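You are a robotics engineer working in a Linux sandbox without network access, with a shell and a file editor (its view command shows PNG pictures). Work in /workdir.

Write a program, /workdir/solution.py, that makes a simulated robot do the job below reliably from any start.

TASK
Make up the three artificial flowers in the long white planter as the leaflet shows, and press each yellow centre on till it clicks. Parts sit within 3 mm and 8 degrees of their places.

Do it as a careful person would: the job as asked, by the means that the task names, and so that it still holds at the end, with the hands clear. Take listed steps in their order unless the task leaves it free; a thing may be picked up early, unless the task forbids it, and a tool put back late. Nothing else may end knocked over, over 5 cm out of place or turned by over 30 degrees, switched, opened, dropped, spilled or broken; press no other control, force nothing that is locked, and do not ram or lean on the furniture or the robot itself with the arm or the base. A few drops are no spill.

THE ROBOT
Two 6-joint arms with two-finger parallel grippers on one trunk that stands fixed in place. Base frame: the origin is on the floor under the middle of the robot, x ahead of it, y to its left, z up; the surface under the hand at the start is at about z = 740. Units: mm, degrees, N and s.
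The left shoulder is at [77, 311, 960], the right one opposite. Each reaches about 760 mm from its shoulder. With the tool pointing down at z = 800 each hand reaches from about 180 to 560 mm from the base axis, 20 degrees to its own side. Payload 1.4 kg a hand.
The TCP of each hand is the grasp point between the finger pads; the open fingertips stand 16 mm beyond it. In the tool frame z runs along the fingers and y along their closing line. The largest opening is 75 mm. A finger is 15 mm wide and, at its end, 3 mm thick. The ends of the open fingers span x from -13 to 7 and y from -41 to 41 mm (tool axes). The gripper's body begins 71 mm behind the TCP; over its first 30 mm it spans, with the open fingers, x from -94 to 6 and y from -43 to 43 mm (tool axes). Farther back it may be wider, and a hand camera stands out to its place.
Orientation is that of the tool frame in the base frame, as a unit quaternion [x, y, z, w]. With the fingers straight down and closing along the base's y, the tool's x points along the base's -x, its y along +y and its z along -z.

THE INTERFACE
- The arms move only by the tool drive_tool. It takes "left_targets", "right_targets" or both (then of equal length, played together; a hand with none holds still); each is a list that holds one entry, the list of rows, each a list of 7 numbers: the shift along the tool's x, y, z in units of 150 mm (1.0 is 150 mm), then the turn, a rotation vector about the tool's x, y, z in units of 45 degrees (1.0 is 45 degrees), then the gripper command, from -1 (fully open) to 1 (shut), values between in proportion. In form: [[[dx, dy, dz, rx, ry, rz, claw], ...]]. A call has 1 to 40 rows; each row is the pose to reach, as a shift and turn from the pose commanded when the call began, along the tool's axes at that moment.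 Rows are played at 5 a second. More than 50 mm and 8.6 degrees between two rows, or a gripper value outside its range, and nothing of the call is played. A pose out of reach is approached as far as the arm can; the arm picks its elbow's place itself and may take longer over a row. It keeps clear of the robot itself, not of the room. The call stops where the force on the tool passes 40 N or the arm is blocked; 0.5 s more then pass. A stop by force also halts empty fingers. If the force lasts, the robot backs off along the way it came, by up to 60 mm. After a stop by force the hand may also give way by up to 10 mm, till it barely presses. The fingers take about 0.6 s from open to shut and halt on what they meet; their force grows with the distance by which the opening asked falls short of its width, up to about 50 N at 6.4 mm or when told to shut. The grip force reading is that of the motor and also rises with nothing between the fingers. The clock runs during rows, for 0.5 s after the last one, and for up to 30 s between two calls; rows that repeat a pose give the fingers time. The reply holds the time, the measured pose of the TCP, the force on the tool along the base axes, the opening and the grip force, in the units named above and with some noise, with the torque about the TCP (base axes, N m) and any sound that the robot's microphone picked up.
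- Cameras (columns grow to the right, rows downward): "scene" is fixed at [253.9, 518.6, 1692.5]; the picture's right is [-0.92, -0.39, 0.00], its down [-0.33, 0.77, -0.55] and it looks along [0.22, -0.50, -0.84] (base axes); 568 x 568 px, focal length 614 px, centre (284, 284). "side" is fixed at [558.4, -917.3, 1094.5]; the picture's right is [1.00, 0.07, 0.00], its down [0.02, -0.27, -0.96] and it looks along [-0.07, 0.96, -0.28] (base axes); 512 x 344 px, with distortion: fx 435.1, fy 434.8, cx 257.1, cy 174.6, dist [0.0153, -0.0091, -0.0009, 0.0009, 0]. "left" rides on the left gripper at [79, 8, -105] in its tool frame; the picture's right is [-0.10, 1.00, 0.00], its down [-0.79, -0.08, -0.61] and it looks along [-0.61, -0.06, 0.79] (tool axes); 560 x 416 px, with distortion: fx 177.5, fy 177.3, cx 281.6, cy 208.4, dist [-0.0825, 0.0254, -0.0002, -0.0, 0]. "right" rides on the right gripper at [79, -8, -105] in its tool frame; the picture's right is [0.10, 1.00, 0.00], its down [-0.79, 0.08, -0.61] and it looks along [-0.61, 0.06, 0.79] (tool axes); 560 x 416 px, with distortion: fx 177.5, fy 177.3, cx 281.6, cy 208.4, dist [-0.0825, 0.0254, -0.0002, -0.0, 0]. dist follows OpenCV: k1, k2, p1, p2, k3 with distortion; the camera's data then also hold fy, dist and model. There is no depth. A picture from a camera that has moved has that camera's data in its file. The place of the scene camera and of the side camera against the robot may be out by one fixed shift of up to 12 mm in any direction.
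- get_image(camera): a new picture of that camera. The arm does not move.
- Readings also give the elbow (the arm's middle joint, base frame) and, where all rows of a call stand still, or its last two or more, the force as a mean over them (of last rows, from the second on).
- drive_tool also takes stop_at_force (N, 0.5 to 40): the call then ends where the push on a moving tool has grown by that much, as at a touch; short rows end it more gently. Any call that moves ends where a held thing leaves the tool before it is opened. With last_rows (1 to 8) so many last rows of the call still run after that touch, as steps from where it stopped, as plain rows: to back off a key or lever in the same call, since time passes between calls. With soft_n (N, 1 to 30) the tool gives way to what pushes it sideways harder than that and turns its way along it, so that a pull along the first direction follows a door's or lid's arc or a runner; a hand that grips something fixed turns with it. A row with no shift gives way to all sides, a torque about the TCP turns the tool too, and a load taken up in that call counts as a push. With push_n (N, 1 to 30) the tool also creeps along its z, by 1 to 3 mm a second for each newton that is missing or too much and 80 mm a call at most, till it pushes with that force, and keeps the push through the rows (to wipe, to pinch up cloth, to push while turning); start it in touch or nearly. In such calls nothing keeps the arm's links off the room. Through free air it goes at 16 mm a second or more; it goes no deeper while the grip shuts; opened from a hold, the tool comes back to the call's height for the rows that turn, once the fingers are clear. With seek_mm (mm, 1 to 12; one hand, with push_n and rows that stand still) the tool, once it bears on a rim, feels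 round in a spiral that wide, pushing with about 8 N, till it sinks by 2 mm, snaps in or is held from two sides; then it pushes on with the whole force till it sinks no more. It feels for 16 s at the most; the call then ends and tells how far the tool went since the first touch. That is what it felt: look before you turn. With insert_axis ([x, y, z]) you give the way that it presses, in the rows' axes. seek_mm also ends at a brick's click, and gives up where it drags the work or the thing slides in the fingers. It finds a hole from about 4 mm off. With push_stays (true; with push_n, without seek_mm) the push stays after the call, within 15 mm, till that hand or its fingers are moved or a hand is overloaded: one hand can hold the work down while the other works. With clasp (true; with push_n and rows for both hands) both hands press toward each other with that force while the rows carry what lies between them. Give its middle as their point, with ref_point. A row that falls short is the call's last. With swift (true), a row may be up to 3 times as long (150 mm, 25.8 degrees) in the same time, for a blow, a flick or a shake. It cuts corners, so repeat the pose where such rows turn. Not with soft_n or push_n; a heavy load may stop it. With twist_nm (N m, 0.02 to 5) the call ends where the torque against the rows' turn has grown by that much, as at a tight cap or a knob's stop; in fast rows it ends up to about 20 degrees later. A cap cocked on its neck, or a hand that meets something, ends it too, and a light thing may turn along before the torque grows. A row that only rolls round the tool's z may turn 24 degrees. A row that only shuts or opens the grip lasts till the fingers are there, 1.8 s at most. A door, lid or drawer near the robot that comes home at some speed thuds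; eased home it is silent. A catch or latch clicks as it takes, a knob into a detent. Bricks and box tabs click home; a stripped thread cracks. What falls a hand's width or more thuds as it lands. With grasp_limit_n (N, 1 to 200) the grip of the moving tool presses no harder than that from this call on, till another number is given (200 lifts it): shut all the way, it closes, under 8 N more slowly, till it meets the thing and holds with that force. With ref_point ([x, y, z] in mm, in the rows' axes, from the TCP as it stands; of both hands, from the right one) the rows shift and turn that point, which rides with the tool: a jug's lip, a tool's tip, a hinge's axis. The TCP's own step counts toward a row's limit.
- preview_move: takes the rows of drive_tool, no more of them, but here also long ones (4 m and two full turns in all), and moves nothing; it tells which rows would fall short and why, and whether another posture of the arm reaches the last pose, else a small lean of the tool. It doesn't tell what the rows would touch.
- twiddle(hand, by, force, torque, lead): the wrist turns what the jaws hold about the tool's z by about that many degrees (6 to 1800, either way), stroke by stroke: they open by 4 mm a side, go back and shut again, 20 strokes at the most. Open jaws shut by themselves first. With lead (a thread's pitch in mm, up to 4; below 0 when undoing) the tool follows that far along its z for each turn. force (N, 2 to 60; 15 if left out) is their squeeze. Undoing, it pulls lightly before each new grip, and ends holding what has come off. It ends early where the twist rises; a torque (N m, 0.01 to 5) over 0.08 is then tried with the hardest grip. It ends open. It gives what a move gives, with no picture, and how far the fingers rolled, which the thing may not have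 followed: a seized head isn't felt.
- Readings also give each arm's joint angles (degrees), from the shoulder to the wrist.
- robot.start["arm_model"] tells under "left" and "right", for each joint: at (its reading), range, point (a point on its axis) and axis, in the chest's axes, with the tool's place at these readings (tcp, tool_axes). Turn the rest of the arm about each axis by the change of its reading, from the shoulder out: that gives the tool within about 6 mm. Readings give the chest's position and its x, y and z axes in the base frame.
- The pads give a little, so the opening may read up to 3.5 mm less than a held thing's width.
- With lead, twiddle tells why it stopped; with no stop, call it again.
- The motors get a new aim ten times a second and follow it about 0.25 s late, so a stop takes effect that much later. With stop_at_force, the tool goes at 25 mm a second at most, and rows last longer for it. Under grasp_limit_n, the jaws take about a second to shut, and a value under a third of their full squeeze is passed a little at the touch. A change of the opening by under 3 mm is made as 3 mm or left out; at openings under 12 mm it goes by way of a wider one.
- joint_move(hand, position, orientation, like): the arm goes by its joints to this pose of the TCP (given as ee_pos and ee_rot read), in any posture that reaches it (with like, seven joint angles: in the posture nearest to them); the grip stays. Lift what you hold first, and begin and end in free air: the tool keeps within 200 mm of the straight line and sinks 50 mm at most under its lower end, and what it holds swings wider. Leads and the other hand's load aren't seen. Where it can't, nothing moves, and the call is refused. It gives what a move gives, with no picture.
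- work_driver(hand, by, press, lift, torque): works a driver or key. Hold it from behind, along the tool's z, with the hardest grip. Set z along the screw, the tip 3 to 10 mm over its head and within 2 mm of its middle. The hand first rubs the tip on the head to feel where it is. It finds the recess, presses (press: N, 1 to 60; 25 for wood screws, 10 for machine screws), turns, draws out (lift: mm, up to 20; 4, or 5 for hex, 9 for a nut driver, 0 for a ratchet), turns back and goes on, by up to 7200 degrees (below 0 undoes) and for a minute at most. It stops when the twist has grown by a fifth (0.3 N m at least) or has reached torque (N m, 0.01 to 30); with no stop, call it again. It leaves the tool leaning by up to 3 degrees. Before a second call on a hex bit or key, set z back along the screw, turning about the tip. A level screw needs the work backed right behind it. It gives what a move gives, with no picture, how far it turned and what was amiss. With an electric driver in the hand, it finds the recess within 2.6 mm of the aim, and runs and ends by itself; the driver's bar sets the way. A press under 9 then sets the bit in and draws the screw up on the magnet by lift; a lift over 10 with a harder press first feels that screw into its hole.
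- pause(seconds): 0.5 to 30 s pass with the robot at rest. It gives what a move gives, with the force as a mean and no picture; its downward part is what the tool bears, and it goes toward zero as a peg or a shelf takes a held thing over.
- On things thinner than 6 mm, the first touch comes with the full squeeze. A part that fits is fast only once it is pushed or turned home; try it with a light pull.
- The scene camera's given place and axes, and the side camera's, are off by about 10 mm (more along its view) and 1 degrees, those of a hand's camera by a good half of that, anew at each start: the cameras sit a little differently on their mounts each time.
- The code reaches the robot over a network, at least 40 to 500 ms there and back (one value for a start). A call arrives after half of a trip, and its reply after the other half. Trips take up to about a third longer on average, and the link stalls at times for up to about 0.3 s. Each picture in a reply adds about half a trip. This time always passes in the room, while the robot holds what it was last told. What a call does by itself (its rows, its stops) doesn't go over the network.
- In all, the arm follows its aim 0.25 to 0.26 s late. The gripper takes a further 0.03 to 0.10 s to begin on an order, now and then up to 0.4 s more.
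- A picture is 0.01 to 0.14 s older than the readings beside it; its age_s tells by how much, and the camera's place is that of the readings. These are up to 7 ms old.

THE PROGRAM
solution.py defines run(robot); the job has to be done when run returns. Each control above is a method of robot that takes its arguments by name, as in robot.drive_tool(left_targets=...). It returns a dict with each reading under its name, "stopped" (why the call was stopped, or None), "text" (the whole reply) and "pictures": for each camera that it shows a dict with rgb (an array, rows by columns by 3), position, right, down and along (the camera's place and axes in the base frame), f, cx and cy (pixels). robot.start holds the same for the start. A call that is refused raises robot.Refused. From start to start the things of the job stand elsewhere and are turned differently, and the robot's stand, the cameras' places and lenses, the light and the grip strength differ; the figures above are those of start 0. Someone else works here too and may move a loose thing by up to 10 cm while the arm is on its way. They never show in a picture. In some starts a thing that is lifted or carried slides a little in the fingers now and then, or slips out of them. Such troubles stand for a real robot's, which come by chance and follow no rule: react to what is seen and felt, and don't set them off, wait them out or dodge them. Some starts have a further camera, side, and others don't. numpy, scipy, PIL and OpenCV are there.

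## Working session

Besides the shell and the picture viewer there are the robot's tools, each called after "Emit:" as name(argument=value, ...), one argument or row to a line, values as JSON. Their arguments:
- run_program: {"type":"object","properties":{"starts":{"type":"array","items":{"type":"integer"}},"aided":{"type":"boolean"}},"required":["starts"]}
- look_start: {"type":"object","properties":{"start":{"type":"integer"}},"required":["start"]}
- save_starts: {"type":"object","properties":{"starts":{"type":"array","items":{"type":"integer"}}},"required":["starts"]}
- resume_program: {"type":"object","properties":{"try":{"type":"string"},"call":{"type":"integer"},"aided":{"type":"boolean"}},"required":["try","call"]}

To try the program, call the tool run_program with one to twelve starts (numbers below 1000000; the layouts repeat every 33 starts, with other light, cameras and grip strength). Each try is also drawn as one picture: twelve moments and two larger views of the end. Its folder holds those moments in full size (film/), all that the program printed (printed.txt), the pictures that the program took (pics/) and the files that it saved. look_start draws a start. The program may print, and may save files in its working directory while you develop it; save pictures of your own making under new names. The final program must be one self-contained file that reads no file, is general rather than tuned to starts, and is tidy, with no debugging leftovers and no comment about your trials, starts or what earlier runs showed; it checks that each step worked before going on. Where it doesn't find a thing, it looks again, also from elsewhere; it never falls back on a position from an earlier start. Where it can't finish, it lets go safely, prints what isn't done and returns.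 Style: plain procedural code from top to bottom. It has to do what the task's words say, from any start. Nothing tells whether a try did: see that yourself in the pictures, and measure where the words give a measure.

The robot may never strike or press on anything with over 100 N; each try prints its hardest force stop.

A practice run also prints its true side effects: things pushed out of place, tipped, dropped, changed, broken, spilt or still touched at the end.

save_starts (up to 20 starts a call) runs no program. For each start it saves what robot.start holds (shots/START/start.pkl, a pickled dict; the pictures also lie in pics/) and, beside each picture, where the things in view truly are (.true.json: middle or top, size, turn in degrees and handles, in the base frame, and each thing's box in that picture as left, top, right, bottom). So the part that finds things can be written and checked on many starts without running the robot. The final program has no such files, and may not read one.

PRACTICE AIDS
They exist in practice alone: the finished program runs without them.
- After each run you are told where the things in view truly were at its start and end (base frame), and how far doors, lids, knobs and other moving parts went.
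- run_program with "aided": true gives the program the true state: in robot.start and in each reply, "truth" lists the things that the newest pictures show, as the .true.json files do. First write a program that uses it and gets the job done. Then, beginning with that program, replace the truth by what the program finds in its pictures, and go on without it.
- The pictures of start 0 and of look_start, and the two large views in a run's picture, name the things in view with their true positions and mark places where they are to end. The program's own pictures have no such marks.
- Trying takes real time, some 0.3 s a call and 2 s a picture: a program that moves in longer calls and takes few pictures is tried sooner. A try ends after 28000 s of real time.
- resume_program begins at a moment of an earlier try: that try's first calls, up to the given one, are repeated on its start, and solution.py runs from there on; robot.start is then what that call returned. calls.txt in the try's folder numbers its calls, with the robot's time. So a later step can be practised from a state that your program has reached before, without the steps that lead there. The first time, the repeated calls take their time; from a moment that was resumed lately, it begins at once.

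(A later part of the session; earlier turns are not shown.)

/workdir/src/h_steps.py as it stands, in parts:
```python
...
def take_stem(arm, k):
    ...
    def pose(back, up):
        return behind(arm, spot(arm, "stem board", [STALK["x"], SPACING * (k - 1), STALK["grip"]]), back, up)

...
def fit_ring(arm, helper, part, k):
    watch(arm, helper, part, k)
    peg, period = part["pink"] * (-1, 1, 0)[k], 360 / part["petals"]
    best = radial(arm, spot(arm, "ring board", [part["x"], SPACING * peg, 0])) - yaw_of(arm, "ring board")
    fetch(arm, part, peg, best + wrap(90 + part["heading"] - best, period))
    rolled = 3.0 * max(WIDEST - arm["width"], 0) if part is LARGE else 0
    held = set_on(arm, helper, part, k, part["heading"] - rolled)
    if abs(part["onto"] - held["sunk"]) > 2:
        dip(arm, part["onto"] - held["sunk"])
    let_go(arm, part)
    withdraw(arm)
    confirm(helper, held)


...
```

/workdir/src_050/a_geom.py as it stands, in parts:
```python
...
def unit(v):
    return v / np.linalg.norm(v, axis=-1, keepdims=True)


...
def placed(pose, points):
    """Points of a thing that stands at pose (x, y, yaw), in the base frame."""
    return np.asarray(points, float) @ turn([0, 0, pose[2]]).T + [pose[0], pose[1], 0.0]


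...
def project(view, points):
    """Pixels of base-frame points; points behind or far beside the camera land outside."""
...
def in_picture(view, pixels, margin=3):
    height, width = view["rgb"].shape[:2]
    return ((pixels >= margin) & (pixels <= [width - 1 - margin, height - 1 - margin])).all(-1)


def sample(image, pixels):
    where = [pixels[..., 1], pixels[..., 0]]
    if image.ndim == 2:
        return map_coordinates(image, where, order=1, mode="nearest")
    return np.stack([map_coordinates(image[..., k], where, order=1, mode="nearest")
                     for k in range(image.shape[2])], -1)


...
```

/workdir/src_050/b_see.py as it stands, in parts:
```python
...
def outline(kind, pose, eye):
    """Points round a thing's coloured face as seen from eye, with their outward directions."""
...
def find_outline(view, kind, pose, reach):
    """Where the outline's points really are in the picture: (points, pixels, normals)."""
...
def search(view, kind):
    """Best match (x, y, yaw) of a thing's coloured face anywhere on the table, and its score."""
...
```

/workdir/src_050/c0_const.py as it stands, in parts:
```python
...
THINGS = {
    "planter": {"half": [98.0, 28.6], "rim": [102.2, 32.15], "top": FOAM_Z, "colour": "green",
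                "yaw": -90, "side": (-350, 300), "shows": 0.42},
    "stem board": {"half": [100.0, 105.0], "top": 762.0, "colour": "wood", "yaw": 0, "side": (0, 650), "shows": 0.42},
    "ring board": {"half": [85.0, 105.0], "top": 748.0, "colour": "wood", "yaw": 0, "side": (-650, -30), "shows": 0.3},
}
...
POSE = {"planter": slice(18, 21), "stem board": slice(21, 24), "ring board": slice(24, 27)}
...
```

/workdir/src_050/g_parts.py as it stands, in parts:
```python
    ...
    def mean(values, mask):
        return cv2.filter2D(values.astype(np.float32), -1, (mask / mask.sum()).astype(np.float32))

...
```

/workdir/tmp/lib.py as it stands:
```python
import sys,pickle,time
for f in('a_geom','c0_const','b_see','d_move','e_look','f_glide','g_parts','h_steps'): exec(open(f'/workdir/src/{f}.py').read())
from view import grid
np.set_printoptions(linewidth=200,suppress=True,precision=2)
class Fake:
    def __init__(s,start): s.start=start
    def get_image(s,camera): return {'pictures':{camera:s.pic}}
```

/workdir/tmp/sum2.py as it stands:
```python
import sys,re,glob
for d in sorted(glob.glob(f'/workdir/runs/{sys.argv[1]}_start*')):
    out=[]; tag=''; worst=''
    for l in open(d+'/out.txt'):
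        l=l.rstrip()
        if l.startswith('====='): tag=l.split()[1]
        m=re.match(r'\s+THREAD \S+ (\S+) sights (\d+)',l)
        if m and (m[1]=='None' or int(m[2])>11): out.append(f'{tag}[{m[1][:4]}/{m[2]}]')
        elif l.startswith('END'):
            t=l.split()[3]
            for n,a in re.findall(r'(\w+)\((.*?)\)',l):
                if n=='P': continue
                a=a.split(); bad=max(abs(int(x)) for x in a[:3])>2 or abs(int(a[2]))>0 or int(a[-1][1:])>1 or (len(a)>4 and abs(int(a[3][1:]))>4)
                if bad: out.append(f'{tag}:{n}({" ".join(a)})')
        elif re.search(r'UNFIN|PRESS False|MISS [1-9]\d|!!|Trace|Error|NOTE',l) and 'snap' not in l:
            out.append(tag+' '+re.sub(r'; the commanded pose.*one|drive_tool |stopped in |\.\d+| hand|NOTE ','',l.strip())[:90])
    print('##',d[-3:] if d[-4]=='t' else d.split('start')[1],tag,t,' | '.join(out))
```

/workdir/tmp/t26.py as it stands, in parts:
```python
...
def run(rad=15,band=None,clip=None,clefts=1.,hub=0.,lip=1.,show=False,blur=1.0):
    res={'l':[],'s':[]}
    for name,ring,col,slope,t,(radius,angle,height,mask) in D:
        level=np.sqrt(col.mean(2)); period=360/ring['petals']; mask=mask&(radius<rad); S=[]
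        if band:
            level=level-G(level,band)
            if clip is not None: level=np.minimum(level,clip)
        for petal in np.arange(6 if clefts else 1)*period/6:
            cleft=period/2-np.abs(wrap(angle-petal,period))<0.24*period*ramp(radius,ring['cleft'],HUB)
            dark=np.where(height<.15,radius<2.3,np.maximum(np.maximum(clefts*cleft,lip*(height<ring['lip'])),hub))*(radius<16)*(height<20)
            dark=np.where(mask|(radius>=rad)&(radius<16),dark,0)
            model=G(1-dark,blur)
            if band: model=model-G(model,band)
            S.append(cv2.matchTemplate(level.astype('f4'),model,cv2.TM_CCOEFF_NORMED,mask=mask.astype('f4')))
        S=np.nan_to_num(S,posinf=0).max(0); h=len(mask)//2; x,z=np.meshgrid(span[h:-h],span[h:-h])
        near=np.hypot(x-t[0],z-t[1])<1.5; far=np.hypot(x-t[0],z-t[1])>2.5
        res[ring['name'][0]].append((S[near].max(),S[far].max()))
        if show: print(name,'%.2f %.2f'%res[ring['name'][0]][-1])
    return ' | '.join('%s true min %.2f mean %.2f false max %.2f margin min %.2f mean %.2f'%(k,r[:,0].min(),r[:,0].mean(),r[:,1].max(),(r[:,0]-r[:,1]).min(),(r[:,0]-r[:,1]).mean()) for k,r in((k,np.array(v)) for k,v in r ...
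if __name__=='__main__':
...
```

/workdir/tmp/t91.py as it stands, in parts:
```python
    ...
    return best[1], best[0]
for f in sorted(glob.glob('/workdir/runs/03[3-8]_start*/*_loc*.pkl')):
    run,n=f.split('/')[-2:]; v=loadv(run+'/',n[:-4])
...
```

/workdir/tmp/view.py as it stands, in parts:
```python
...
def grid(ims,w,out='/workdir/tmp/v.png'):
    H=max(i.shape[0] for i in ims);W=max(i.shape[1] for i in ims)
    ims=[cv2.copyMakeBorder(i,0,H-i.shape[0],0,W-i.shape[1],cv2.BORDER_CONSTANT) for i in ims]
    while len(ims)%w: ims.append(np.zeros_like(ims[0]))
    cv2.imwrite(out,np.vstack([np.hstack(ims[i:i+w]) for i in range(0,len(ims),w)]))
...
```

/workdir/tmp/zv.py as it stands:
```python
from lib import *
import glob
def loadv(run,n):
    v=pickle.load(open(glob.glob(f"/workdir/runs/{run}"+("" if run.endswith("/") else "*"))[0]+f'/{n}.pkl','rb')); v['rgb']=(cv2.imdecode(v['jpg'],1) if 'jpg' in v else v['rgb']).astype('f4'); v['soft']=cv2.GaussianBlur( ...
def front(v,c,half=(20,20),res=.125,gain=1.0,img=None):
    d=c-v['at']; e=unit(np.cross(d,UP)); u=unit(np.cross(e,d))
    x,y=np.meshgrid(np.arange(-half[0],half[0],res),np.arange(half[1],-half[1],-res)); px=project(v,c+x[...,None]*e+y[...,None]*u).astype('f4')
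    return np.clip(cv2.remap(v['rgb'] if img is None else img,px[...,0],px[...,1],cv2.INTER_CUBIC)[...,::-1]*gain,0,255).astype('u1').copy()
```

Emit:
run_program(
  starts=[191,192,193,194,195,196,197,198,199,200,201,202],
  aided=true,
)

```text
start 191: the program ran to its end; ended at 1185 s after 790 calls; force stops 0; side effects: none; picture: runs/050_start191/film.png
truly, at the start (base frame, mm): flower planter middle [536.0, -49.0, 770.0], turned -89.0 degrees; flower stem middle [665.0, 352.0, 819.0], turned 66.0 degrees; leaf collar middle [601.0, 381.0, 772.0], turned -24.0 degrees; large petal ring middle [568.0, -322.0, 756.0], turned 98.0 degrees; small petal ring middle [493.0, -404.0, 757.0], turned 98.0 degrees; flower stem middle [637.0, 288.0, 819.0], turned 66.0 degrees; leaf collar middle [573.0, 317.0, 772.0], turned -24.0 degrees; large petal ring middle [577.0, -392.0, 756.0], turned 98.0 degrees; small petal ring middle [475.0, -265.0, 757.0], turned 98.0 degrees; flower stem middle [608.0, 224.0, 819.0], turned 66.0 degrees; leaf collar middle [544.0, 253.0, 772.0], turned -24.0 degrees; large petal ring middle [559.0, -253.0, 756.0], turned 98.0 degrees; small petal ring middle [484.0, -334.0, 757.0], turned 98.0 degrees; flower centre middle [539.0, 409.0, 770.0], turned 66.0 degrees; flower centre middle [511.0, 345.0, 770.0], turned 66.0 degrees; flower centre middle [482.0, 281.0, 770.0], turned 66.0 degrees
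truly, at the end (base frame, mm): flower planter middle [536.0, -49.0, 770.0], turned -89.0 degrees; flower stem middle [535.0, 21.0, 829.0], turned 31.0 degrees; leaf collar middle [534.0, 22.0, 839.0], turned 2.0 degrees; large petal ring middle [534.0, 22.0, 887.0], turned 117.0 degrees; small petal ring middle [536.0, -118.0, 897.0], turned 151.0 degrees; flower stem middle [535.0, -48.0, 849.0], turned 32.0 degrees; leaf collar middle [535.0, -48.0, 859.0], turned -53.0 degrees; large petal ring middle [535.0, -48.0, 907.0], turned 169.0 degrees; small petal ring middle [535.0, -48.0, 917.0], turned 150.0 degrees; flower stem middle [536.0, -118.0, 829.0], turned 32.0 degrees; leaf collar middle [536.0, -118.0, 839.0], turned 1.0 degrees; large petal ring middle [536.0, -118.0, 887.0], turned 117.0 degrees; small petal ring middle [534.0, 21.0, 897.0], turned 149.0 degrees; flower centre middle [534.0, 21.0, 906.0], turned 58.0 degrees; flower centre middle [535.0, -48.0, 926.0], turned 55.0 degrees; flower centre middle [536.0, -118.0, 906.0], turned 49.0 degrees

start 192: the program ran to its end; ended at 1101 s after 697 calls; force stops 0; side effects: none; picture: runs/050_start192/film.png
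truly, at the start (base frame, mm): flower planter middle [552.0, -33.0, 770.0], turned -91.0 degrees; flower stem middle [615.0, 388.0, 819.0], turned 111.0 degrees; leaf collar middle [550.0, 362.0, 772.0], turned 21.0 degrees; large petal ring middle [578.0, -318.0, 756.0], turned 94.0 degrees; small petal ring middle [497.0, -394.0, 757.0], turned 94.0 degrees; flower stem middle [641.0, 323.0, 819.0], turned 111.0 degrees; leaf collar middle [575.0, 297.0, 772.0], turned 21.0 degrees; large petal ring middle [582.0, -388.0, 756.0], turned 94.0 degrees; small petal ring middle [488.0, -255.0, 757.0], turned 94.0 degrees; flower stem middle [666.0, 257.0, 819.0], turned 111.0 degrees; leaf collar middle [601.0, 232.0, 772.0], turned 21.0 degrees; large petal ring middle [573.0, -248.0, 756.0], turned 94.0 degrees; small petal ring middle [493.0, -324.0, 757.0], turned 94.0 degrees; flower centre middle [487.0, 338.0, 770.0], turned 111.0 degrees; flower centre middle [512.0, 273.0, 770.0], turned 111.0 degrees; flower centre middle [537.0, 208.0, 770.0], turned 111.0 degrees
truly, at the end (base frame, mm): flower planter middle [552.0, -33.0, 770.0], turned -91.0 degrees; flower stem middle [554.0, 38.0, 829.0], turned 73.0 degrees; leaf collar middle [554.0, 38.0, 839.0], turned -1.0 degrees; large petal ring middle [553.0, 38.0, 887.0], turned 114.0 degrees; small petal ring middle [550.0, -103.0, 897.0], turned 146.0 degrees; flower stem middle [552.0, -33.0, 849.0], turned 74.0 degrees; leaf collar middle [552.0, -33.0, 859.0], turned -56.0 degrees; large petal ring middle [551.0, -32.0, 907.0], turned 113.0 degrees; small petal ring middle [552.0, -33.0, 917.0], turned 87.0 degrees; flower stem middle [550.0, -103.0, 829.0], turned 77.0 degrees; leaf collar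 middle [550.0, -102.0, 839.0], turned 0.0 degrees; large petal ring middle [550.0, -102.0, 887.0], turned 114.0 degrees; small petal ring middle [554.0, 37.0, 897.0], turned 146.0 degrees; flower centre middle [554.0, 38.0, 906.0], turned 62.0 degrees; flower centre middle [552.0, -33.0, 926.0], turned 56.0 degrees; flower centre middle [550.0, -103.0, 906.0], turned 51.0 degrees

start 193: the program ran to its end; ended at 899 s after 741 calls; force stops 0; side effects: none; picture: runs/050_start193/film.png
truly, at the start (base frame, mm): flower planter middle [555.0, -44.0, 770.0], turned -79.0 degrees; flower stem middle [634.0, 362.0, 819.0], turned 99.0 degrees; leaf collar middle [565.0, 350.0, 772.0], turned 9.0 degrees; large petal ring middle [573.0, -320.0, 756.0], turned 96.0 degrees; small petal ring middle [496.0, -399.0, 757.0], turned 96.0 degrees; flower stem middle [645.0, 293.0, 819.0], turned 99.0 degrees; leaf collar middle [576.0, 281.0, 772.0], turned 9.0 degrees; large petal ring middle [580.0, -389.0, 756.0], turned 96.0 degrees; small petal ring middle [482.0, -259.0, 757.0], turned 96.0 degrees; flower stem middle [656.0, 224.0, 819.0], turned 99.0 degrees; leaf collar middle [587.0, 212.0, 772.0], turned 9.0 degrees; large petal ring middle [566.0, -250.0, 756.0], turned 96.0 degrees; small petal ring middle [489.0, -329.0, 757.0], turned 96.0 degrees; flower centre middle [498.0, 339.0, 770.0], turned 99.0 degrees; flower centre middle [509.0, 270.0, 770.0], turned 99.0 degrees; flower centre middle [520.0, 201.0, 770.0], turned 99.0 degrees
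truly, at the end (base frame, mm): flower planter middle [555.0, -44.0, 770.0], turned -79.0 degrees; flower stem middle [541.0, 25.0, 829.0], turned 64.0 degrees; leaf collar middle [542.0, 25.0, 839.0], turned 10.0 degrees; large petal ring middle [540.0, 25.0, 887.0], turned 126.0 degrees; small petal ring middle [568.0, -113.0, 897.0], turned 161.0 degrees; flower stem middle [554.0, -44.0, 849.0], turned 66.0 degrees; leaf collar middle [554.0, -44.0, 859.0], turned -44.0 degrees; large petal ring middle [553.0, -45.0, 907.0], turned 179.0 degrees; small petal ring middle [554.0, -45.0, 917.0], turned 160.0 degrees; flower stem middle [568.0, -113.0, 829.0], turned 68.0 degrees; leaf collar middle [568.0, -112.0, 839.0], turned 10.0 degrees; large petal ring middle [567.0, -112.0, 887.0], turned 126.0 degrees; small petal ring middle [541.0, 24.0, 897.0], turned 161.0 degrees; flower centre middle [541.0, 25.0, 906.0], turned 59.0 degrees; flower centre middle [554.0, -44.0, 926.0], turned 55.0 degrees; flower centre middle [568.0, -113.0, 906.0], turned 51.0 degrees

start 194: the program ran to its end; ended at 724 s after 559 calls; force stops 0; side effects: none; picture: runs/050_start194/film.png
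truly, at the start (base frame, mm): flower planter middle [543.0, -32.0, 770.0], turned -98.0 degrees; flower stem middle [624.0, 382.0, 819.0], turned 81.0 degrees; leaf collar middle [555.0, 392.0, 772.0], turned -9.0 degrees; large petal ring middle [585.0, -309.0, 756.0], turned 90.0 degrees; small petal ring middle [500.0, -380.0, 757.0], turned 90.0 degrees; flower stem middle [613.0, 313.0, 819.0], turned 81.0 degrees; leaf collar middle [544.0, 323.0, 772.0], turned -9.0 degrees; large petal ring middle [585.0, -379.0, 756.0], turned 90.0 degrees; small petal ring middle [500.0, -240.0, 757.0], turned 90.0 degrees; flower stem middle [603.0, 244.0, 819.0], turned 81.0 degrees; leaf collar middle [534.0, 254.0, 772.0], turned -9.0 degrees; large petal ring middle [585.0, -239.0, 756.0], turned 90.0 degrees; small petal ring middle [500.0, -310.0, 757.0], turned 90.0 degrees; flower centre middle [487.0, 403.0, 770.0], turned 81.0 degrees; flower centre middle [477.0, 333.0, 770.0], turned 81.0 degrees; flower centre middle [467.0, 264.0, 770.0], turned 81.0 degrees
truly, at the end (base frame, mm): flower planter middle [543.0, -32.0, 770.0], turned -98.0 degrees; flower stem middle [554.0, 38.0, 829.0], turned 39.0 degrees; leaf collar middle [554.0, 38.0, 839.0], turned -6.0 degrees; large petal ring middle [553.0, 38.0, 887.0], turned 107.0 degrees; small petal ring middle [492.0, -376.0, 759.0], turned 84.0 degrees; flower stem middle [543.0, -32.0, 849.0], turned 45.0 degrees; leaf collar middle [543.0, -32.0, 859.0], turned -62.0 degrees; large petal ring middle [543.0, -31.0, 907.0], turned 107.0 degrees; small petal ring middle [504.0, -242.0, 757.0], turned 92.0 degrees; flower stem middle [533.0, -101.0, 829.0], turned 45.0 degrees; leaf collar middle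 [533.0, -101.0, 839.0], turned -6.0 degrees; large petal ring middle [533.0, -100.0, 887.0], turned 108.0 degrees; small petal ring middle [506.0, -313.0, 757.0], turned 92.0 degrees; flower centre middle [487.0, 402.0, 770.0], turned 81.0 degrees; flower centre middle [477.0, 333.0, 770.0], turned 81.0 degrees; flower centre middle [466.0, 264.0, 770.0], turned 81.0 degrees

start 195: the program ran to its end; ended at 1049 s after 755 calls; force stops 0; side effects: none; picture: runs/050_start195/film.png
truly, at the start (base frame, mm): flower planter middle [541.0, -40.0, 770.0], turned -102.0 degrees; flower stem middle [632.0, 374.0, 819.0], turned 97.0 degrees; leaf collar middle [563.0, 365.0, 772.0], turned 7.0 degrees; large petal ring middle [574.0, -323.0, 756.0], turned 103.0 degrees; small petal ring middle [507.0, -412.0, 757.0], turned 103.0 degrees; flower stem middle [641.0, 304.0, 819.0], turned 97.0 degrees; leaf collar middle [572.0, 295.0, 772.0], turned 7.0 degrees; large petal ring middle [590.0, -392.0, 756.0], turned 103.0 degrees; small petal ring middle [475.0, -275.0, 757.0], turned 103.0 degrees; flower stem middle [650.0, 235.0, 819.0], turned 97.0 degrees; leaf collar middle [580.0, 226.0, 772.0], turned 7.0 degrees; large petal ring middle [558.0, -255.0, 756.0], turned 103.0 degrees; small petal ring middle [491.0, -344.0, 757.0], turned 103.0 degrees; flower centre middle [495.0, 356.0, 770.0], turned 97.0 degrees; flower centre middle [504.0, 287.0, 770.0], turned 97.0 degrees; flower centre middle [513.0, 217.0, 770.0], turned 97.0 degrees
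truly, at the end (base frame, mm): flower planter middle [541.0, -40.0, 770.0], turned -102.0 degrees; flower stem middle [555.0, 29.0, 829.0], turned 61.0 degrees; leaf collar middle [555.0, 29.0, 839.0], turned -12.0 degrees; large petal ring middle [554.0, 29.0, 887.0], turned 156.0 degrees; small petal ring middle [527.0, -108.0, 897.0], turned 137.0 degrees; flower stem middle [541.0, -41.0, 849.0], turned 63.0 degrees; leaf collar middle [541.0, -41.0, 859.0], turned -67.0 degrees; large petal ring middle [540.0, -41.0, 907.0], turned 156.0 degrees; small petal ring middle [540.0, -41.0, 917.0], turned 137.0 degrees; flower stem middle [527.0, -108.0, 829.0], turned 63.0 degrees; leaf collar middle [526.0, -108.0, 839.0], turned -11.0 degrees; large petal ring middle [526.0, -107.0, 887.0], turned 104.0 degrees; small petal ring middle [555.0, 28.0, 897.0], turned 137.0 degrees; flower centre middle [555.0, 29.0, 906.0], turned 62.0 degrees; flower centre middle [541.0, -41.0, 926.0], turned 55.0 degrees; flower centre middle [527.0, -108.0, 906.0], turned 50.0 degrees

start 196: the program ran to its end; ended at 974 s after 703 calls; force stops 0; side effects: none; picture: runs/050_start196/film.png
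truly, at the start (base frame, mm): flower planter middle [555.0, -40.0, 770.0], turned -110.0 degrees; flower stem middle [620.0, 396.0, 819.0], turned 97.0 degrees; leaf collar middle [551.0, 387.0, 772.0], turned 7.0 degrees; large petal ring middle [562.0, -325.0, 756.0], turned 96.0 degrees; small petal ring middle [485.0, -404.0, 757.0], turned 96.0 degrees; flower stem middle [629.0, 326.0, 819.0], turned 97.0 degrees; leaf collar middle [559.0, 318.0, 772.0], turned 7.0 degrees; large petal ring middle [569.0, -394.0, 756.0], turned 96.0 degrees; small petal ring middle [470.0, -265.0, 757.0], turned 96.0 degrees; flower stem middle [637.0, 257.0, 819.0], turned 97.0 degrees; leaf collar middle [568.0, 248.0, 772.0], turned 7.0 degrees; large petal ring middle [554.0, -255.0, 756.0], turned 96.0 degrees; small petal ring middle [477.0, -335.0, 757.0], turned 96.0 degrees; flower centre middle [483.0, 379.0, 770.0], turned 97.0 degrees; flower centre middle [492.0, 310.0, 770.0], turned 97.0 degrees; flower centre middle [500.0, 240.0, 770.0], turned 97.0 degrees
truly, at the end (base frame, mm): flower planter middle [555.0, -40.0, 770.0], turned -110.0 degrees; flower stem middle [579.0, 26.0, 829.0], turned 60.0 degrees; leaf collar middle [579.0, 26.0, 839.0], turned -20.0 degrees; large petal ring middle [579.0, 26.0, 887.0], turned 96.0 degrees; small petal ring middle [531.0, -106.0, 897.0], turned 129.0 degrees; flower stem middle [555.0, -41.0, 849.0], turned 62.0 degrees; leaf collar middle [554.0, -41.0, 859.0], turned -75.0 degrees; large petal ring middle [554.0, -40.0, 907.0], turned 146.0 degrees; small petal ring middle [555.0, -41.0, 917.0], turned 129.0 degrees; flower stem middle [531.0, -105.0, 829.0], turned 56.0 degrees; leaf collar middle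 [531.0, -105.0, 839.0], turned -19.0 degrees; large petal ring middle [531.0, -105.0, 887.0], turned 95.0 degrees; small petal ring middle [579.0, 25.0, 897.0], turned 128.0 degrees; flower centre middle [579.0, 26.0, 906.0], turned 63.0 degrees; flower centre middle [555.0, -40.0, 926.0], turned 57.0 degrees; flower centre middle [531.0, -105.0, 906.0], turned 51.0 degrees

start 197: the program ran to its end; ended at 992 s after 743 calls; force stops 0; side effects: none; picture: runs/050_start197/film.png
truly, at the start (base frame, mm): flower planter middle [552.0, -55.0, 770.0], turned -94.0 degrees; flower stem middle [630.0, 372.0, 819.0], turned 80.0 degrees; leaf collar middle [561.0, 384.0, 772.0], turned -10.0 degrees; large petal ring middle [585.0, -309.0, 756.0], turned 90.0 degrees; small petal ring middle [500.0, -380.0, 757.0], turned 90.0 degrees; flower stem middle [618.0, 303.0, 819.0], turned 80.0 degrees; leaf collar middle [549.0, 315.0, 772.0], turned -10.0 degrees; large petal ring middle [585.0, -379.0, 756.0], turned 90.0 degrees; small petal ring middle [500.0, -240.0, 757.0], turned 90.0 degrees; flower stem middle [606.0, 234.0, 819.0], turned 80.0 degrees; leaf collar middle [537.0, 246.0, 772.0], turned -10.0 degrees; large petal ring middle [585.0, -239.0, 756.0], turned 90.0 degrees; small petal ring middle [500.0, -310.0, 757.0], turned 90.0 degrees; flower centre middle [494.0, 395.0, 770.0], turned 80.0 degrees; flower centre middle [482.0, 326.0, 770.0], turned 80.0 degrees; flower centre middle [470.0, 257.0, 770.0], turned 80.0 degrees
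truly, at the end (base frame, mm): flower planter middle [552.0, -55.0, 770.0], turned -94.0 degrees; flower stem middle [557.0, 15.0, 829.0], turned 40.0 degrees; leaf collar middle [557.0, 15.0, 839.0], turned -4.0 degrees; large petal ring middle [556.0, 16.0, 887.0], turned 111.0 degrees; small petal ring middle [547.0, -124.0, 897.0], turned 146.0 degrees; flower stem middle [552.0, -55.0, 849.0], turned 44.0 degrees; leaf collar middle [552.0, -54.0, 859.0], turned -58.0 degrees; large petal ring middle [551.0, -54.0, 907.0], turned 112.0 degrees; small petal ring middle [552.0, -55.0, 917.0], turned 86.0 degrees; flower stem middle [547.0, -124.0, 829.0], turned 49.0 degrees; leaf collar middle [547.0, -124.0, 839.0], turned -3.0 degrees; large petal ring middle [547.0, -123.0, 887.0], turned 112.0 degrees; small petal ring middle [556.0, 15.0, 897.0], turned 146.0 degrees; flower centre middle [557.0, 15.0, 906.0], turned 60.0 degrees; flower centre middle [552.0, -55.0, 926.0], turned 56.0 degrees; flower centre middle [547.0, -124.0, 906.0], turned 50.0 degrees

start 198: the program ran to its end; ended at 982 s after 743 calls; force stops 0; side effects: none; picture: runs/050_start198/film.png
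truly, at the start (base frame, mm): flower planter middle [531.0, -54.0, 770.0], turned -84.0 degrees; flower stem middle [647.0, 336.0, 819.0], turned 60.0 degrees; leaf collar middle [587.0, 371.0, 772.0], turned -30.0 degrees; large petal ring middle [570.0, -323.0, 756.0], turned 93.0 degrees; small petal ring middle [489.0, -398.0, 757.0], turned 93.0 degrees; flower stem middle [612.0, 275.0, 819.0], turned 60.0 degrees; leaf collar middle [551.0, 310.0, 772.0], turned -30.0 degrees; large petal ring middle [574.0, -393.0, 756.0], turned 93.0 degrees; small petal ring middle [482.0, -258.0, 757.0], turned 93.0 degrees; flower stem middle [576.0, 215.0, 819.0], turned 60.0 degrees; leaf collar middle [516.0, 250.0, 772.0], turned -30.0 degrees; large petal ring middle [567.0, -253.0, 756.0], turned 93.0 degrees; small petal ring middle [485.0, -328.0, 757.0], turned 93.0 degrees; flower centre middle [528.0, 405.0, 770.0], turned 60.0 degrees; flower centre middle [493.0, 345.0, 770.0], turned 60.0 degrees; flower centre middle [457.0, 285.0, 770.0], turned 60.0 degrees
truly, at the end (base frame, mm): flower planter middle [531.0, -54.0, 770.0], turned -84.0 degrees; flower stem middle [524.0, 16.0, 829.0], turned 31.0 degrees; leaf collar middle [524.0, 16.0, 839.0], turned 6.0 degrees; large petal ring middle [523.0, 17.0, 887.0], turned 121.0 degrees; small petal ring middle [538.0, -123.0, 897.0], turned 156.0 degrees; flower stem middle [531.0, -53.0, 849.0], turned 27.0 degrees; leaf collar middle [531.0, -53.0, 859.0], turned -49.0 degrees; large petal ring middle [530.0, -53.0, 907.0], turned 121.0 degrees; small petal ring middle [530.0, -53.0, 917.0], turned 95.0 degrees; flower stem middle [538.0, -123.0, 829.0], turned 34.0 degrees; leaf collar middle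 [538.0, -123.0, 839.0], turned 4.0 degrees; large petal ring middle [538.0, -123.0, 887.0], turned 121.0 degrees; small petal ring middle [524.0, 17.0, 897.0], turned 154.0 degrees; flower centre middle [524.0, 16.0, 906.0], turned 59.0 degrees; flower centre middle [531.0, -53.0, 926.0], turned 55.0 degrees; flower centre middle [538.0, -123.0, 906.0], turned 50.0 degrees

start 199: the program ran to its end; ended at 993 s after 745 calls; force stops 0; side effects: none; picture: runs/050_start199/film.png
truly, at the start (base frame, mm): flower planter middle [546.0, -64.0, 770.0], turned -92.0 degrees; flower stem middle [611.0, 405.0, 819.0], turned 99.0 degrees; leaf collar middle [541.0, 394.0, 772.0], turned 9.0 degrees; large petal ring middle [585.0, -323.0, 756.0], turned 87.0 degrees; small petal ring middle [495.0, -389.0, 757.0], turned 87.0 degrees; flower stem middle [621.0, 335.0, 819.0], turned 99.0 degrees; leaf collar middle [552.0, 324.0, 772.0], turned 9.0 degrees; large petal ring middle [580.0, -393.0, 756.0], turned 87.0 degrees; small petal ring middle [504.0, -249.0, 757.0], turned 87.0 degrees; flower stem middle [632.0, 266.0, 819.0], turned 99.0 degrees; leaf collar middle [563.0, 255.0, 772.0], turned 9.0 degrees; large petal ring middle [589.0, -253.0, 756.0], turned 87.0 degrees; small petal ring middle [500.0, -319.0, 757.0], turned 87.0 degrees; flower centre middle [474.0, 383.0, 770.0], turned 99.0 degrees; flower centre middle [485.0, 314.0, 770.0], turned 99.0 degrees; flower centre middle [496.0, 245.0, 770.0], turned 99.0 degrees
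truly, at the end (base frame, mm): flower planter middle [546.0, -64.0, 770.0], turned -92.0 degrees; flower stem middle [548.0, 5.0, 829.0], turned 58.0 degrees; leaf collar middle [548.0, 6.0, 839.0], turned -1.0 degrees; large petal ring middle [548.0, 6.0, 887.0], turned 114.0 degrees; small petal ring middle [544.0, -134.0, 897.0], turned 149.0 degrees; flower stem middle [547.0, -64.0, 849.0], turned 61.0 degrees; leaf collar middle [547.0, -64.0, 859.0], turned -56.0 degrees; large petal ring middle [546.0, -64.0, 907.0], turned 114.0 degrees; small petal ring middle [546.0, -64.0, 917.0], turned 87.0 degrees; flower stem middle [544.0, -134.0, 829.0], turned 58.0 degrees; leaf collar middle [544.0, -133.0, 839.0], turned -4.0 degrees; large petal ring middle [544.0, -134.0, 887.0], turned 115.0 degrees; small petal ring middle [548.0, 5.0, 897.0], turned 88.0 degrees; flower centre middle [548.0, 5.0, 906.0], turned 60.0 degrees; flower centre middle [547.0, -64.0, 926.0], turned 55.0 degrees; flower centre middle [544.0, -134.0, 906.0], turned 50.0 degrees

start 200: the program ran to its end; ended at 898 s after 777 calls; force stops 0; side effects: none; picture: runs/050_start200/film.png
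truly, at the start (base frame, mm): flower planter middle [533.0, -48.0, 770.0], turned -100.0 degrees; flower stem middle [608.0, 381.0, 819.0], turned 113.0 degrees; leaf collar middle [543.0, 354.0, 772.0], turned 23.0 degrees; large petal ring middle [549.0, -321.0, 756.0], turned 96.0 degrees; small petal ring middle [472.0, -400.0, 757.0], turned 96.0 degrees; flower stem middle [635.0, 317.0, 819.0], turned 113.0 degrees; leaf collar middle [570.0, 289.0, 772.0], turned 23.0 degrees; large petal ring middle [556.0, -391.0, 756.0], turned 96.0 degrees; small petal ring middle [458.0, -261.0, 757.0], turned 96.0 degrees; flower stem middle [662.0, 252.0, 819.0], turned 113.0 degrees; leaf collar middle [598.0, 225.0, 772.0], turned 23.0 degrees; large petal ring middle [542.0, -252.0, 756.0], turned 96.0 degrees; small petal ring middle [465.0, -330.0, 757.0], turned 96.0 degrees; flower centre middle [480.0, 328.0, 770.0], turned 113.0 degrees; flower centre middle [508.0, 263.0, 770.0], turned 113.0 degrees; flower centre middle [535.0, 199.0, 770.0], turned 113.0 degrees
truly, at the end (base frame, mm): flower planter middle [533.0, -48.0, 770.0], turned -100.0 degrees; flower stem middle [546.0, 21.0, 829.0], turned 71.0 degrees; leaf collar middle [546.0, 21.0, 839.0], turned -11.0 degrees; large petal ring middle [545.0, 22.0, 887.0], turned 106.0 degrees; small petal ring middle [521.0, -117.0, 897.0], turned 139.0 degrees; flower stem middle [533.0, -47.0, 849.0], turned 74.0 degrees; leaf collar middle [533.0, -48.0, 859.0], turned -64.0 degrees; large petal ring middle [532.0, -47.0, 907.0], turned 156.0 degrees; small petal ring middle [533.0, -48.0, 917.0], turned 80.0 degrees; flower stem middle [521.0, -117.0, 829.0], turned 76.0 degrees; leaf collar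 middle [521.0, -116.0, 839.0], turned -11.0 degrees; large petal ring middle [521.0, -116.0, 887.0], turned 105.0 degrees; small petal ring middle [546.0, 21.0, 897.0], turned 139.0 degrees; flower centre middle [546.0, 21.0, 906.0], turned 60.0 degrees; flower centre middle [533.0, -47.0, 926.0], turned 53.0 degrees; flower centre middle [521.0, -117.0, 906.0], turned 48.0 degrees

start 201: the program ran to its end; ended at 902 s after 743 calls; force stops 0; side effects: none; picture: runs/050_start201/film.png
truly, at the start (base frame, mm): flower planter middle [547.0, -34.0, 770.0], turned -83.0 degrees; flower stem middle [619.0, 346.0, 819.0], turned 97.0 degrees; leaf collar middle [550.0, 337.0, 772.0], turned 7.0 degrees; large petal ring middle [572.0, -317.0, 756.0], turned 89.0 degrees; small petal ring middle [486.0, -387.0, 757.0], turned 89.0 degrees; flower stem middle [627.0, 276.0, 819.0], turned 97.0 degrees; leaf collar middle [558.0, 268.0, 772.0], turned 7.0 degrees; large petal ring middle [571.0, -387.0, 756.0], turned 89.0 degrees; small petal ring middle [488.0, -247.0, 757.0], turned 89.0 degrees; flower stem middle [636.0, 207.0, 819.0], turned 97.0 degrees; leaf collar middle [566.0, 198.0, 772.0], turned 7.0 degrees; large petal ring middle [573.0, -247.0, 756.0], turned 89.0 degrees; small petal ring middle [487.0, -317.0, 757.0], turned 89.0 degrees; flower centre middle [482.0, 330.0, 770.0], turned 97.0 degrees; flower centre middle [490.0, 260.0, 770.0], turned 97.0 degrees; flower centre middle [499.0, 191.0, 770.0], turned 97.0 degrees
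truly, at the end (base frame, mm): flower planter middle [547.0, -34.0, 770.0], turned -83.0 degrees; flower stem middle [539.0, 35.0, 829.0], turned 62.0 degrees; leaf collar middle [539.0, 36.0, 839.0], turned 8.0 degrees; large petal ring middle [539.0, 36.0, 887.0], turned 122.0 degrees; small petal ring middle [555.0, -103.0, 897.0], turned 157.0 degrees; flower stem middle [547.0, -34.0, 849.0], turned 65.0 degrees; leaf collar middle [547.0, -33.0, 859.0], turned -48.0 degrees; large petal ring middle [546.0, -33.0, 907.0], turned 122.0 degrees; small petal ring middle [547.0, -34.0, 917.0], turned 98.0 degrees; flower stem middle [555.0, -103.0, 829.0], turned 67.0 degrees; leaf collar middle [556.0, -103.0, 839.0], turned 8.0 degrees; large petal ring middle [555.0, -103.0, 887.0], turned 123.0 degrees; small petal ring middle [539.0, 35.0, 897.0], turned 156.0 degrees; flower centre middle [539.0, 35.0, 906.0], turned 60.0 degrees; flower centre middle [547.0, -34.0, 926.0], turned 56.0 degrees; flower centre middle [555.0, -103.0, 906.0], turned 51.0 degrees

start 202: the program ran to its end; ended at 1081 s after 788 calls; force stops 0; side effects: none; picture: runs/050_start202/film.png
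truly, at the start (base frame, mm): flower planter middle [531.0, -31.0, 770.0], turned -93.0 degrees; flower stem middle [611.0, 378.0, 819.0], turned 94.0 degrees; leaf collar middle [541.0, 373.0, 772.0], turned 4.0 degrees; large petal ring middle [585.0, -309.0, 756.0], turned 90.0 degrees; small petal ring middle [500.0, -380.0, 757.0], turned 90.0 degrees; flower stem middle [616.0, 308.0, 819.0], turned 94.0 degrees; leaf collar middle [546.0, 303.0, 772.0], turned 4.0 degrees; large petal ring middle [585.0, -379.0, 756.0], turned 90.0 degrees; small petal ring middle [500.0, -240.0, 757.0], turned 90.0 degrees; flower stem middle [620.0, 238.0, 819.0], turned 94.0 degrees; leaf collar middle [551.0, 233.0, 772.0], turned 4.0 degrees; large petal ring middle [585.0, -239.0, 756.0], turned 90.0 degrees; small petal ring middle [500.0, -310.0, 757.0], turned 90.0 degrees; flower centre middle [473.0, 369.0, 770.0], turned 94.0 degrees; flower centre middle [478.0, 299.0, 770.0], turned 94.0 degrees; flower centre middle [483.0, 229.0, 770.0], turned 94.0 degrees
truly, at the end (base frame, mm): flower planter middle [531.0, -31.0, 770.0], turned -93.0 degrees; flower stem middle [534.0, 39.0, 829.0], turned 54.0 degrees; leaf collar middle [535.0, 39.0, 839.0], turned -3.0 degrees; large petal ring middle [534.0, 39.0, 887.0], turned 112.0 degrees; small petal ring middle [527.0, -101.0, 897.0], turned 146.0 degrees; flower stem middle [531.0, -32.0, 849.0], turned 57.0 degrees; leaf collar middle [531.0, -32.0, 859.0], turned -57.0 degrees; large petal ring middle [530.0, -31.0, 907.0], turned 112.0 degrees; small petal ring middle [530.0, -32.0, 917.0], turned 86.0 degrees; flower stem middle [527.0, -101.0, 829.0], turned 58.0 degrees; leaf collar middle [527.0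, -102.0, 839.0], turned -4.0 degrees; large petal ring middle [527.0, -101.0, 887.0], turned 113.0 degrees; small petal ring middle [534.0, 39.0, 897.0], turned 146.0 degrees; flower centre middle [534.0, 39.0, 906.0], turned 60.0 degrees; flower centre middle [531.0, -32.0, 926.0], turned 54.0 degrees; flower centre middle [527.0, -101.0, 906.0], turned 49.0 degrees
```

```bash
cd /workdir; python tmp/sum2.py 050; grep -h "LEAN Y1" runs/050*/out.txt | awk '{print}' | sed -E 's/ +/ /g; s/LEAN Y1 \[[^]]*\]//; s/w ([0-9.]+) \[.*/w\1/' | tr '\n' ' '
```

```text
## 191 Y1 1177.6 s0 shift s0 left planter 24 | C1[12.8/12]
## 192 Y1 1093.3 
## 193 Y1 893.1 s0 shift s0 left planter 21
## 194 S0 628.2 C2[9.41/13] | S0 shift S0 right planter None | S0 shift S0 right planter None | S0 shift S0 right planter None | S0 shift S0 right planter None | S0 shift S0 right planter None | S0 UNFINISHED S0 the planter isn't to be seen from close by
## 195 Y1 1042.9 
## 196 Y1 967.9 
## 197 Y1 985.9 
## 198 Y1 976.2 
## 199 Y1 987.2 
## 200 Y1 892.6 
## 201 Y1 896.5 s0[11.2/14]
## 202 Y1 1074.3 
  [ 0.9 -0.3] w10.8   [-0.3 0.6] w14.8   [-1.2 -0.5] w10.8   [-1.1 -1.1] w14.7   [-0.4 0. ] w11.0   [-1.2 -0.7] w15.0   [-0.2 -0.7] w10.8   [-1.1 -0.8] w14.8   [-1.2 0.3] w10.7   [-0.9 -0.5] w14.8   [ 1.2 -1.7] w10.7   [-0.4 -0.5] w14.7   [-0.1 0.1] w10.9   [-1.1 0.6] w14.8   [ 3.3 -2. ] w10.8   [ 4.2 -2.7] w10.8   [-1.4 1.5] w10.8   [-0.3 0.3] w14.8   [-1.3 -0.2] w10.7   [-0.7 -0.7] w14.7   [0.3 0.2] w10.9   [0.2 1.1] w15.0   [ 0. -0.3] w10.6   [-0.9 -0.4] w14.6 
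```

```bash
cd /workdir; grep -E "=====|locate right planter" runs/050_start194/out.txt | awk '/===== L0/,0' | cut -c1-120; ls runs/050_start194 | grep "S0_loc" | tr '\n' ' '; cat tmp/kv.py
```

```text
===== L0 call 330 t 403.1
  locate right planter True 0.54 [566.9 -26.  -97. ] [-0.  -0.   0.   0.1  0.  -0.1]
===== L2 call 376 t 466.9
  locate right planter True 0.87 [563.3 -26.5 -98.1] [-0.1  0.   0.   0.   0.  -0.1]
===== L1 call 434 t 538.4
  locate right planter True 0.79 [562.3 -26.6 -98.4] [-0.  -0.1 -0.  -0.   0.  -0. ]
===== S0 call 508 t 628.2
  locate right planter False 0.98 [564.  -22.  -98.1] [ 0.1  0.1  0.1  0.2 -0.5  0.4]
  locate right planter True 0.68 [567.4 -20.7 -97.7] [ 0.  -0.4 -0.3 -0.1 -0.1 -0. ]
  locate right planter False 0.68 [567.4 -20.7 -97.7] [ 0.  -0.4 -0.3 -0.1 -0.1 -0. ]
  locate right planter True 0.68 [568.8 -19.9 -97.6] [ 0.  -0.3 -0.3 -0.2 -0.1  0. ]
  locate right planter False 0.68 [568.8 -19.9 -97.6] [ 0.  -0.3 -0.3 -0.2 -0.1  0. ]
  locate right planter True 0.70 [569.1 -20.4 -97.7] [ 0.  -0.3 -0.3 -0.2 -0.1  0. ]
  locate right planter False 0.70 [569.1 -20.4 -97.7] [ 0.  -0.3 -0.3 -0.2 -0.1  0. ]
  locate right planter True 0.70 [569.1 -20.3 -97.8] [ 0.  -0.3 -0.3 -0.2 -0.1  0. ]
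  locate right planter False 0.70 [569.1 -20.3 -97.8] [ 0.  -0.3 -0.3 -0.2 -0.1  0. ]
  locate right planter True 0.70 [569.1 -19.6 -97.6] [-0.  -0.3 -0.3 -0.2 -0.   0. ]
S0_loc38_p1.pkl S0_loc39_r1.pkl S0_loc40_r1.pkl S0_loc41_p0.pkl S0_loc42_p1.pkl S0_loc43_p0.pkl S0_loc44_p1.pkl S0_loc45_p0.pkl S0_loc46_p1.pkl S0_loc47_p0.pkl S0_loc48_p1.pkl S0_loc49_p0.pkl S0_loc50_p1.pkl from zv import *
ims=[]
for n in sys.argv[2:]:
    if ':' in n: run,n=n.split(':')
    im=(255*(loadv(run,n)['rgb']/255.)**.75).astype('u1')[::-1,::-1,::-1].copy(); cv2.putText(im,run[3:]+' '+n,(5,15),0,.5,(0,255,255),1); ims.append(im)
grid(ims,int(sys.argv[1]))
```

```bash
cd /workdir/tmp; cat > w4.py <<'E'
from zv import *
ims=[]
for a in sys.argv[1:]:
    run,n=a.split(':'); n=glob.glob(f'/workdir/runs/{run}/{n}*')[0].split('/')[-1][:-4]
    v=loadv(run+'/',n); pose=v['state'][POSE['planter']]
    im=(255*(v['rgb']/255.)**.75).astype('u1')[...,::-1].copy(); S=3
    im=cv2.resize(im,None,fx=S,fy=S,interpolation=cv2.INTER_CUBIC)
    P=project(v,placed(pose,outline('planter',pose,v['at'])[0]))
    for p in P: cv2.circle(im,tuple(np.round((p+.5)*S-.5).astype(int)),1,(255,0,0),-1)
    pts,found,nrm,tot=find_outline(v,'planter',pose,4)
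    for p in found: cv2.circle(im,tuple(np.round((p+.5)*S-.5).astype(int)),2,(0,0,255),-1)
    c=(P.mean(0)*S).astype(int); x0,y0=max(c[0]-380,0),max(c[1]-300,0)
    ims.append(im[y0:y0+600,x0:x0+760][::-1,::-1]); print(n,len(found),tot)
grid(ims,2)
E
python w4.py 050_start194:S0_loc43 050_start194:L0_loc*_p1 2>&1 | tail -3; ls ../runs/050_start194 | grep L0_loc; grep -h -A400 "===== [LS]0" ../runs/04[014]*/out.txt ../runs/050*/out.txt | awk '/=====/{t=$2} /locate right planter/{print t,$4,int($5*10)/10}' | grep -E "^[LS]" | sort | uniq -c | awk '$4<0.7 || $3=="False"'
```

```text
S0_loc43_p0 42 114
L0_loc29_p1 50 114
L0_loc26_p1.pkl
L0_loc27_r1.pkl
L0_loc28_r1.pkl
L0_loc29_p1.pkl
      1 L0 True 0.5
     11 L0 True 0.6
      2 S0 False 0.6
      2 S0 False 0.7
      1 S0 False 0.9
      4 S0 True 0.4
     16 S0 True 0.5
     18 S0 True 0.6
```

View /workdir/tmp/v.png

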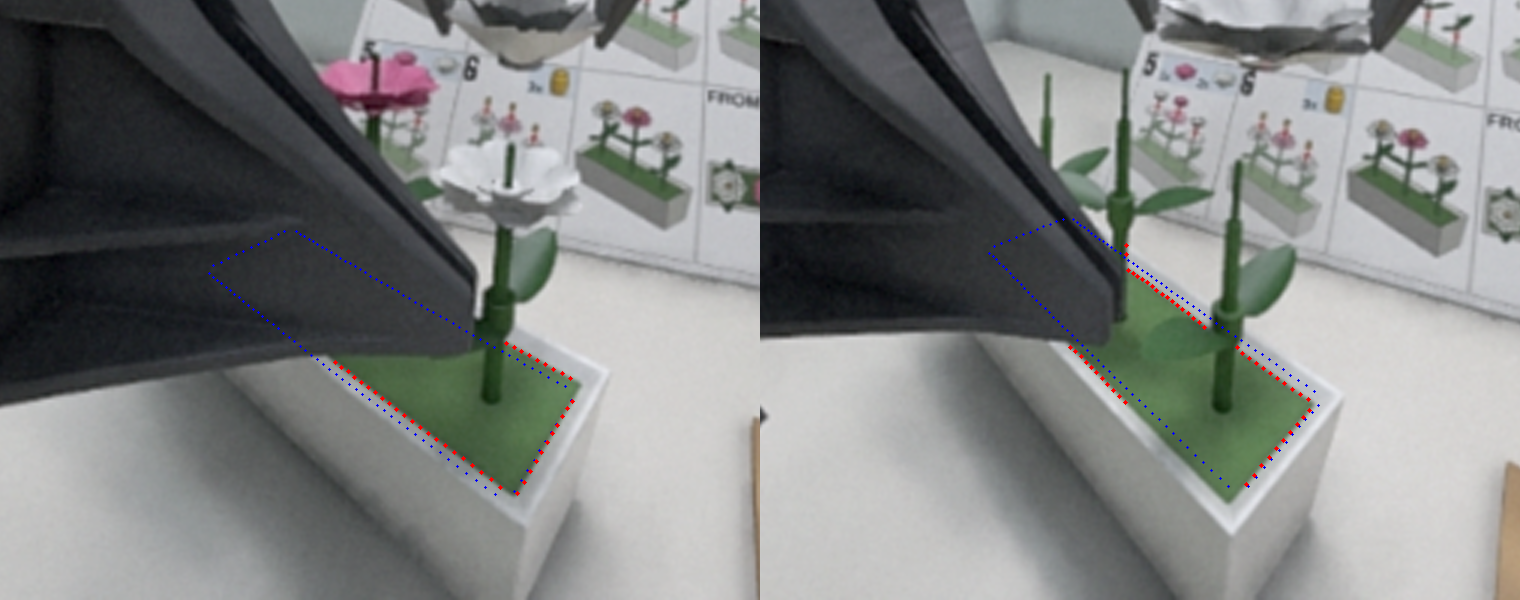

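```bash
cd /workdir/tmp; cat > w5.py <<'E'
from zv import *
import re,collections
R=collections.defaultdict(list)
for d in sorted(glob.glob('/workdir/runs/050*')+glob.glob('/workdir/runs/044*')):
    sh=[l.split() for l in open(d+'/out.txt') if l.startswith('  locate')]
    fs=sorted(glob.glob(d+'/*_loc*.pkl'),key=lambda f:int(re.search(r'_loc(\d+)',f)[1]))
    for f,l in zip(fs,sh):
        v=loadv(d.split('/')[-1]+'/',f.split('/')[-1][:-4]); kind={'p':'planter','s':'stem board','r':'ring board'}[f[-6]]
        share=float(l[l.index('True')+1]) if 'True' in l else 0.37
        pose=v['state'][POSE[kind]]; pts,out=outline(kind,pose,v['at']); px=project(v,placed(pose,pts)); inp=in_picture(v,px,5)
        n=unit(project(v,placed(pose,pts+out))-px); line=px[:,None]+np.arange(-4,4.1,.5)[:,None]*n[:,None]
        white=np.percentile(v['soft'][...,2],80)
        hid=(sample(v['soft'][...,2],line).max(1)<.55*white)&(sample(v[THINGS[kind]['colour']],line).max(1)<.4)&inp
        R[v['hand'][0]+f[-6]+' '+f.split('/')[-1][:2]].append((share,share*inp.sum()/(inp.sum()-hid.sum()),share*inp.sum(),white))
for k,a in sorted(R.items()):
    a=np.array(a)
    if a[:,0].min()<.62: print(k,len(a),'min',a.min(0),'med',np.median(a,0),'max %.2f'%a[:,1].max())
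E
python w5.py
```

```text
ls C1 46 min [  0.61   0.72 104.55 129.88] med [  0.84   0.86 115.69 180.03] max 1.09
ls C2 46 min [  0.51   0.51  84.18 123.16] med [  0.72   0.74 110.84 162.78] max 1.18
ls s0 24 min [  0.6    0.67 104.94 136.09] med [  0.89   0.91 135.58 166.  ] max 0.99
ls s1 23 min [  0.59   0.6  100.3  140.2 ] med [  0.87   0.9  155.2  174.03] max 1.04
ls s2 23 min [  0.58   0.62 112.52 137.25] med [  0.84   0.89 149.49 178.29] max 1.12
rp L0 23 min [  0.54   0.77  61.56 124.12] med [  0.72   0.85  82.08 184.18] max 0.90
rp S0 32 min [  0.37   0.71  42.18 122.77] med [  0.59   0.85  67.26 169.02] max 0.91
rr L0 46 min [  0.4    0.42  38.64 119.36] med [  0.51   0.51  55.26 180.1 ] max 0.62
rr L1 46 min [  0.49   0.5   53.2  116.07] med [  0.77   0.78  84.57 173.7 ] max 0.91
rr L2 46 min [  0.5    0.51  61.61 111.38] med [  0.69   0.69  75.84 177.34] max 0.76<string>:13: RuntimeWarning: invalid value encountered in divide
```

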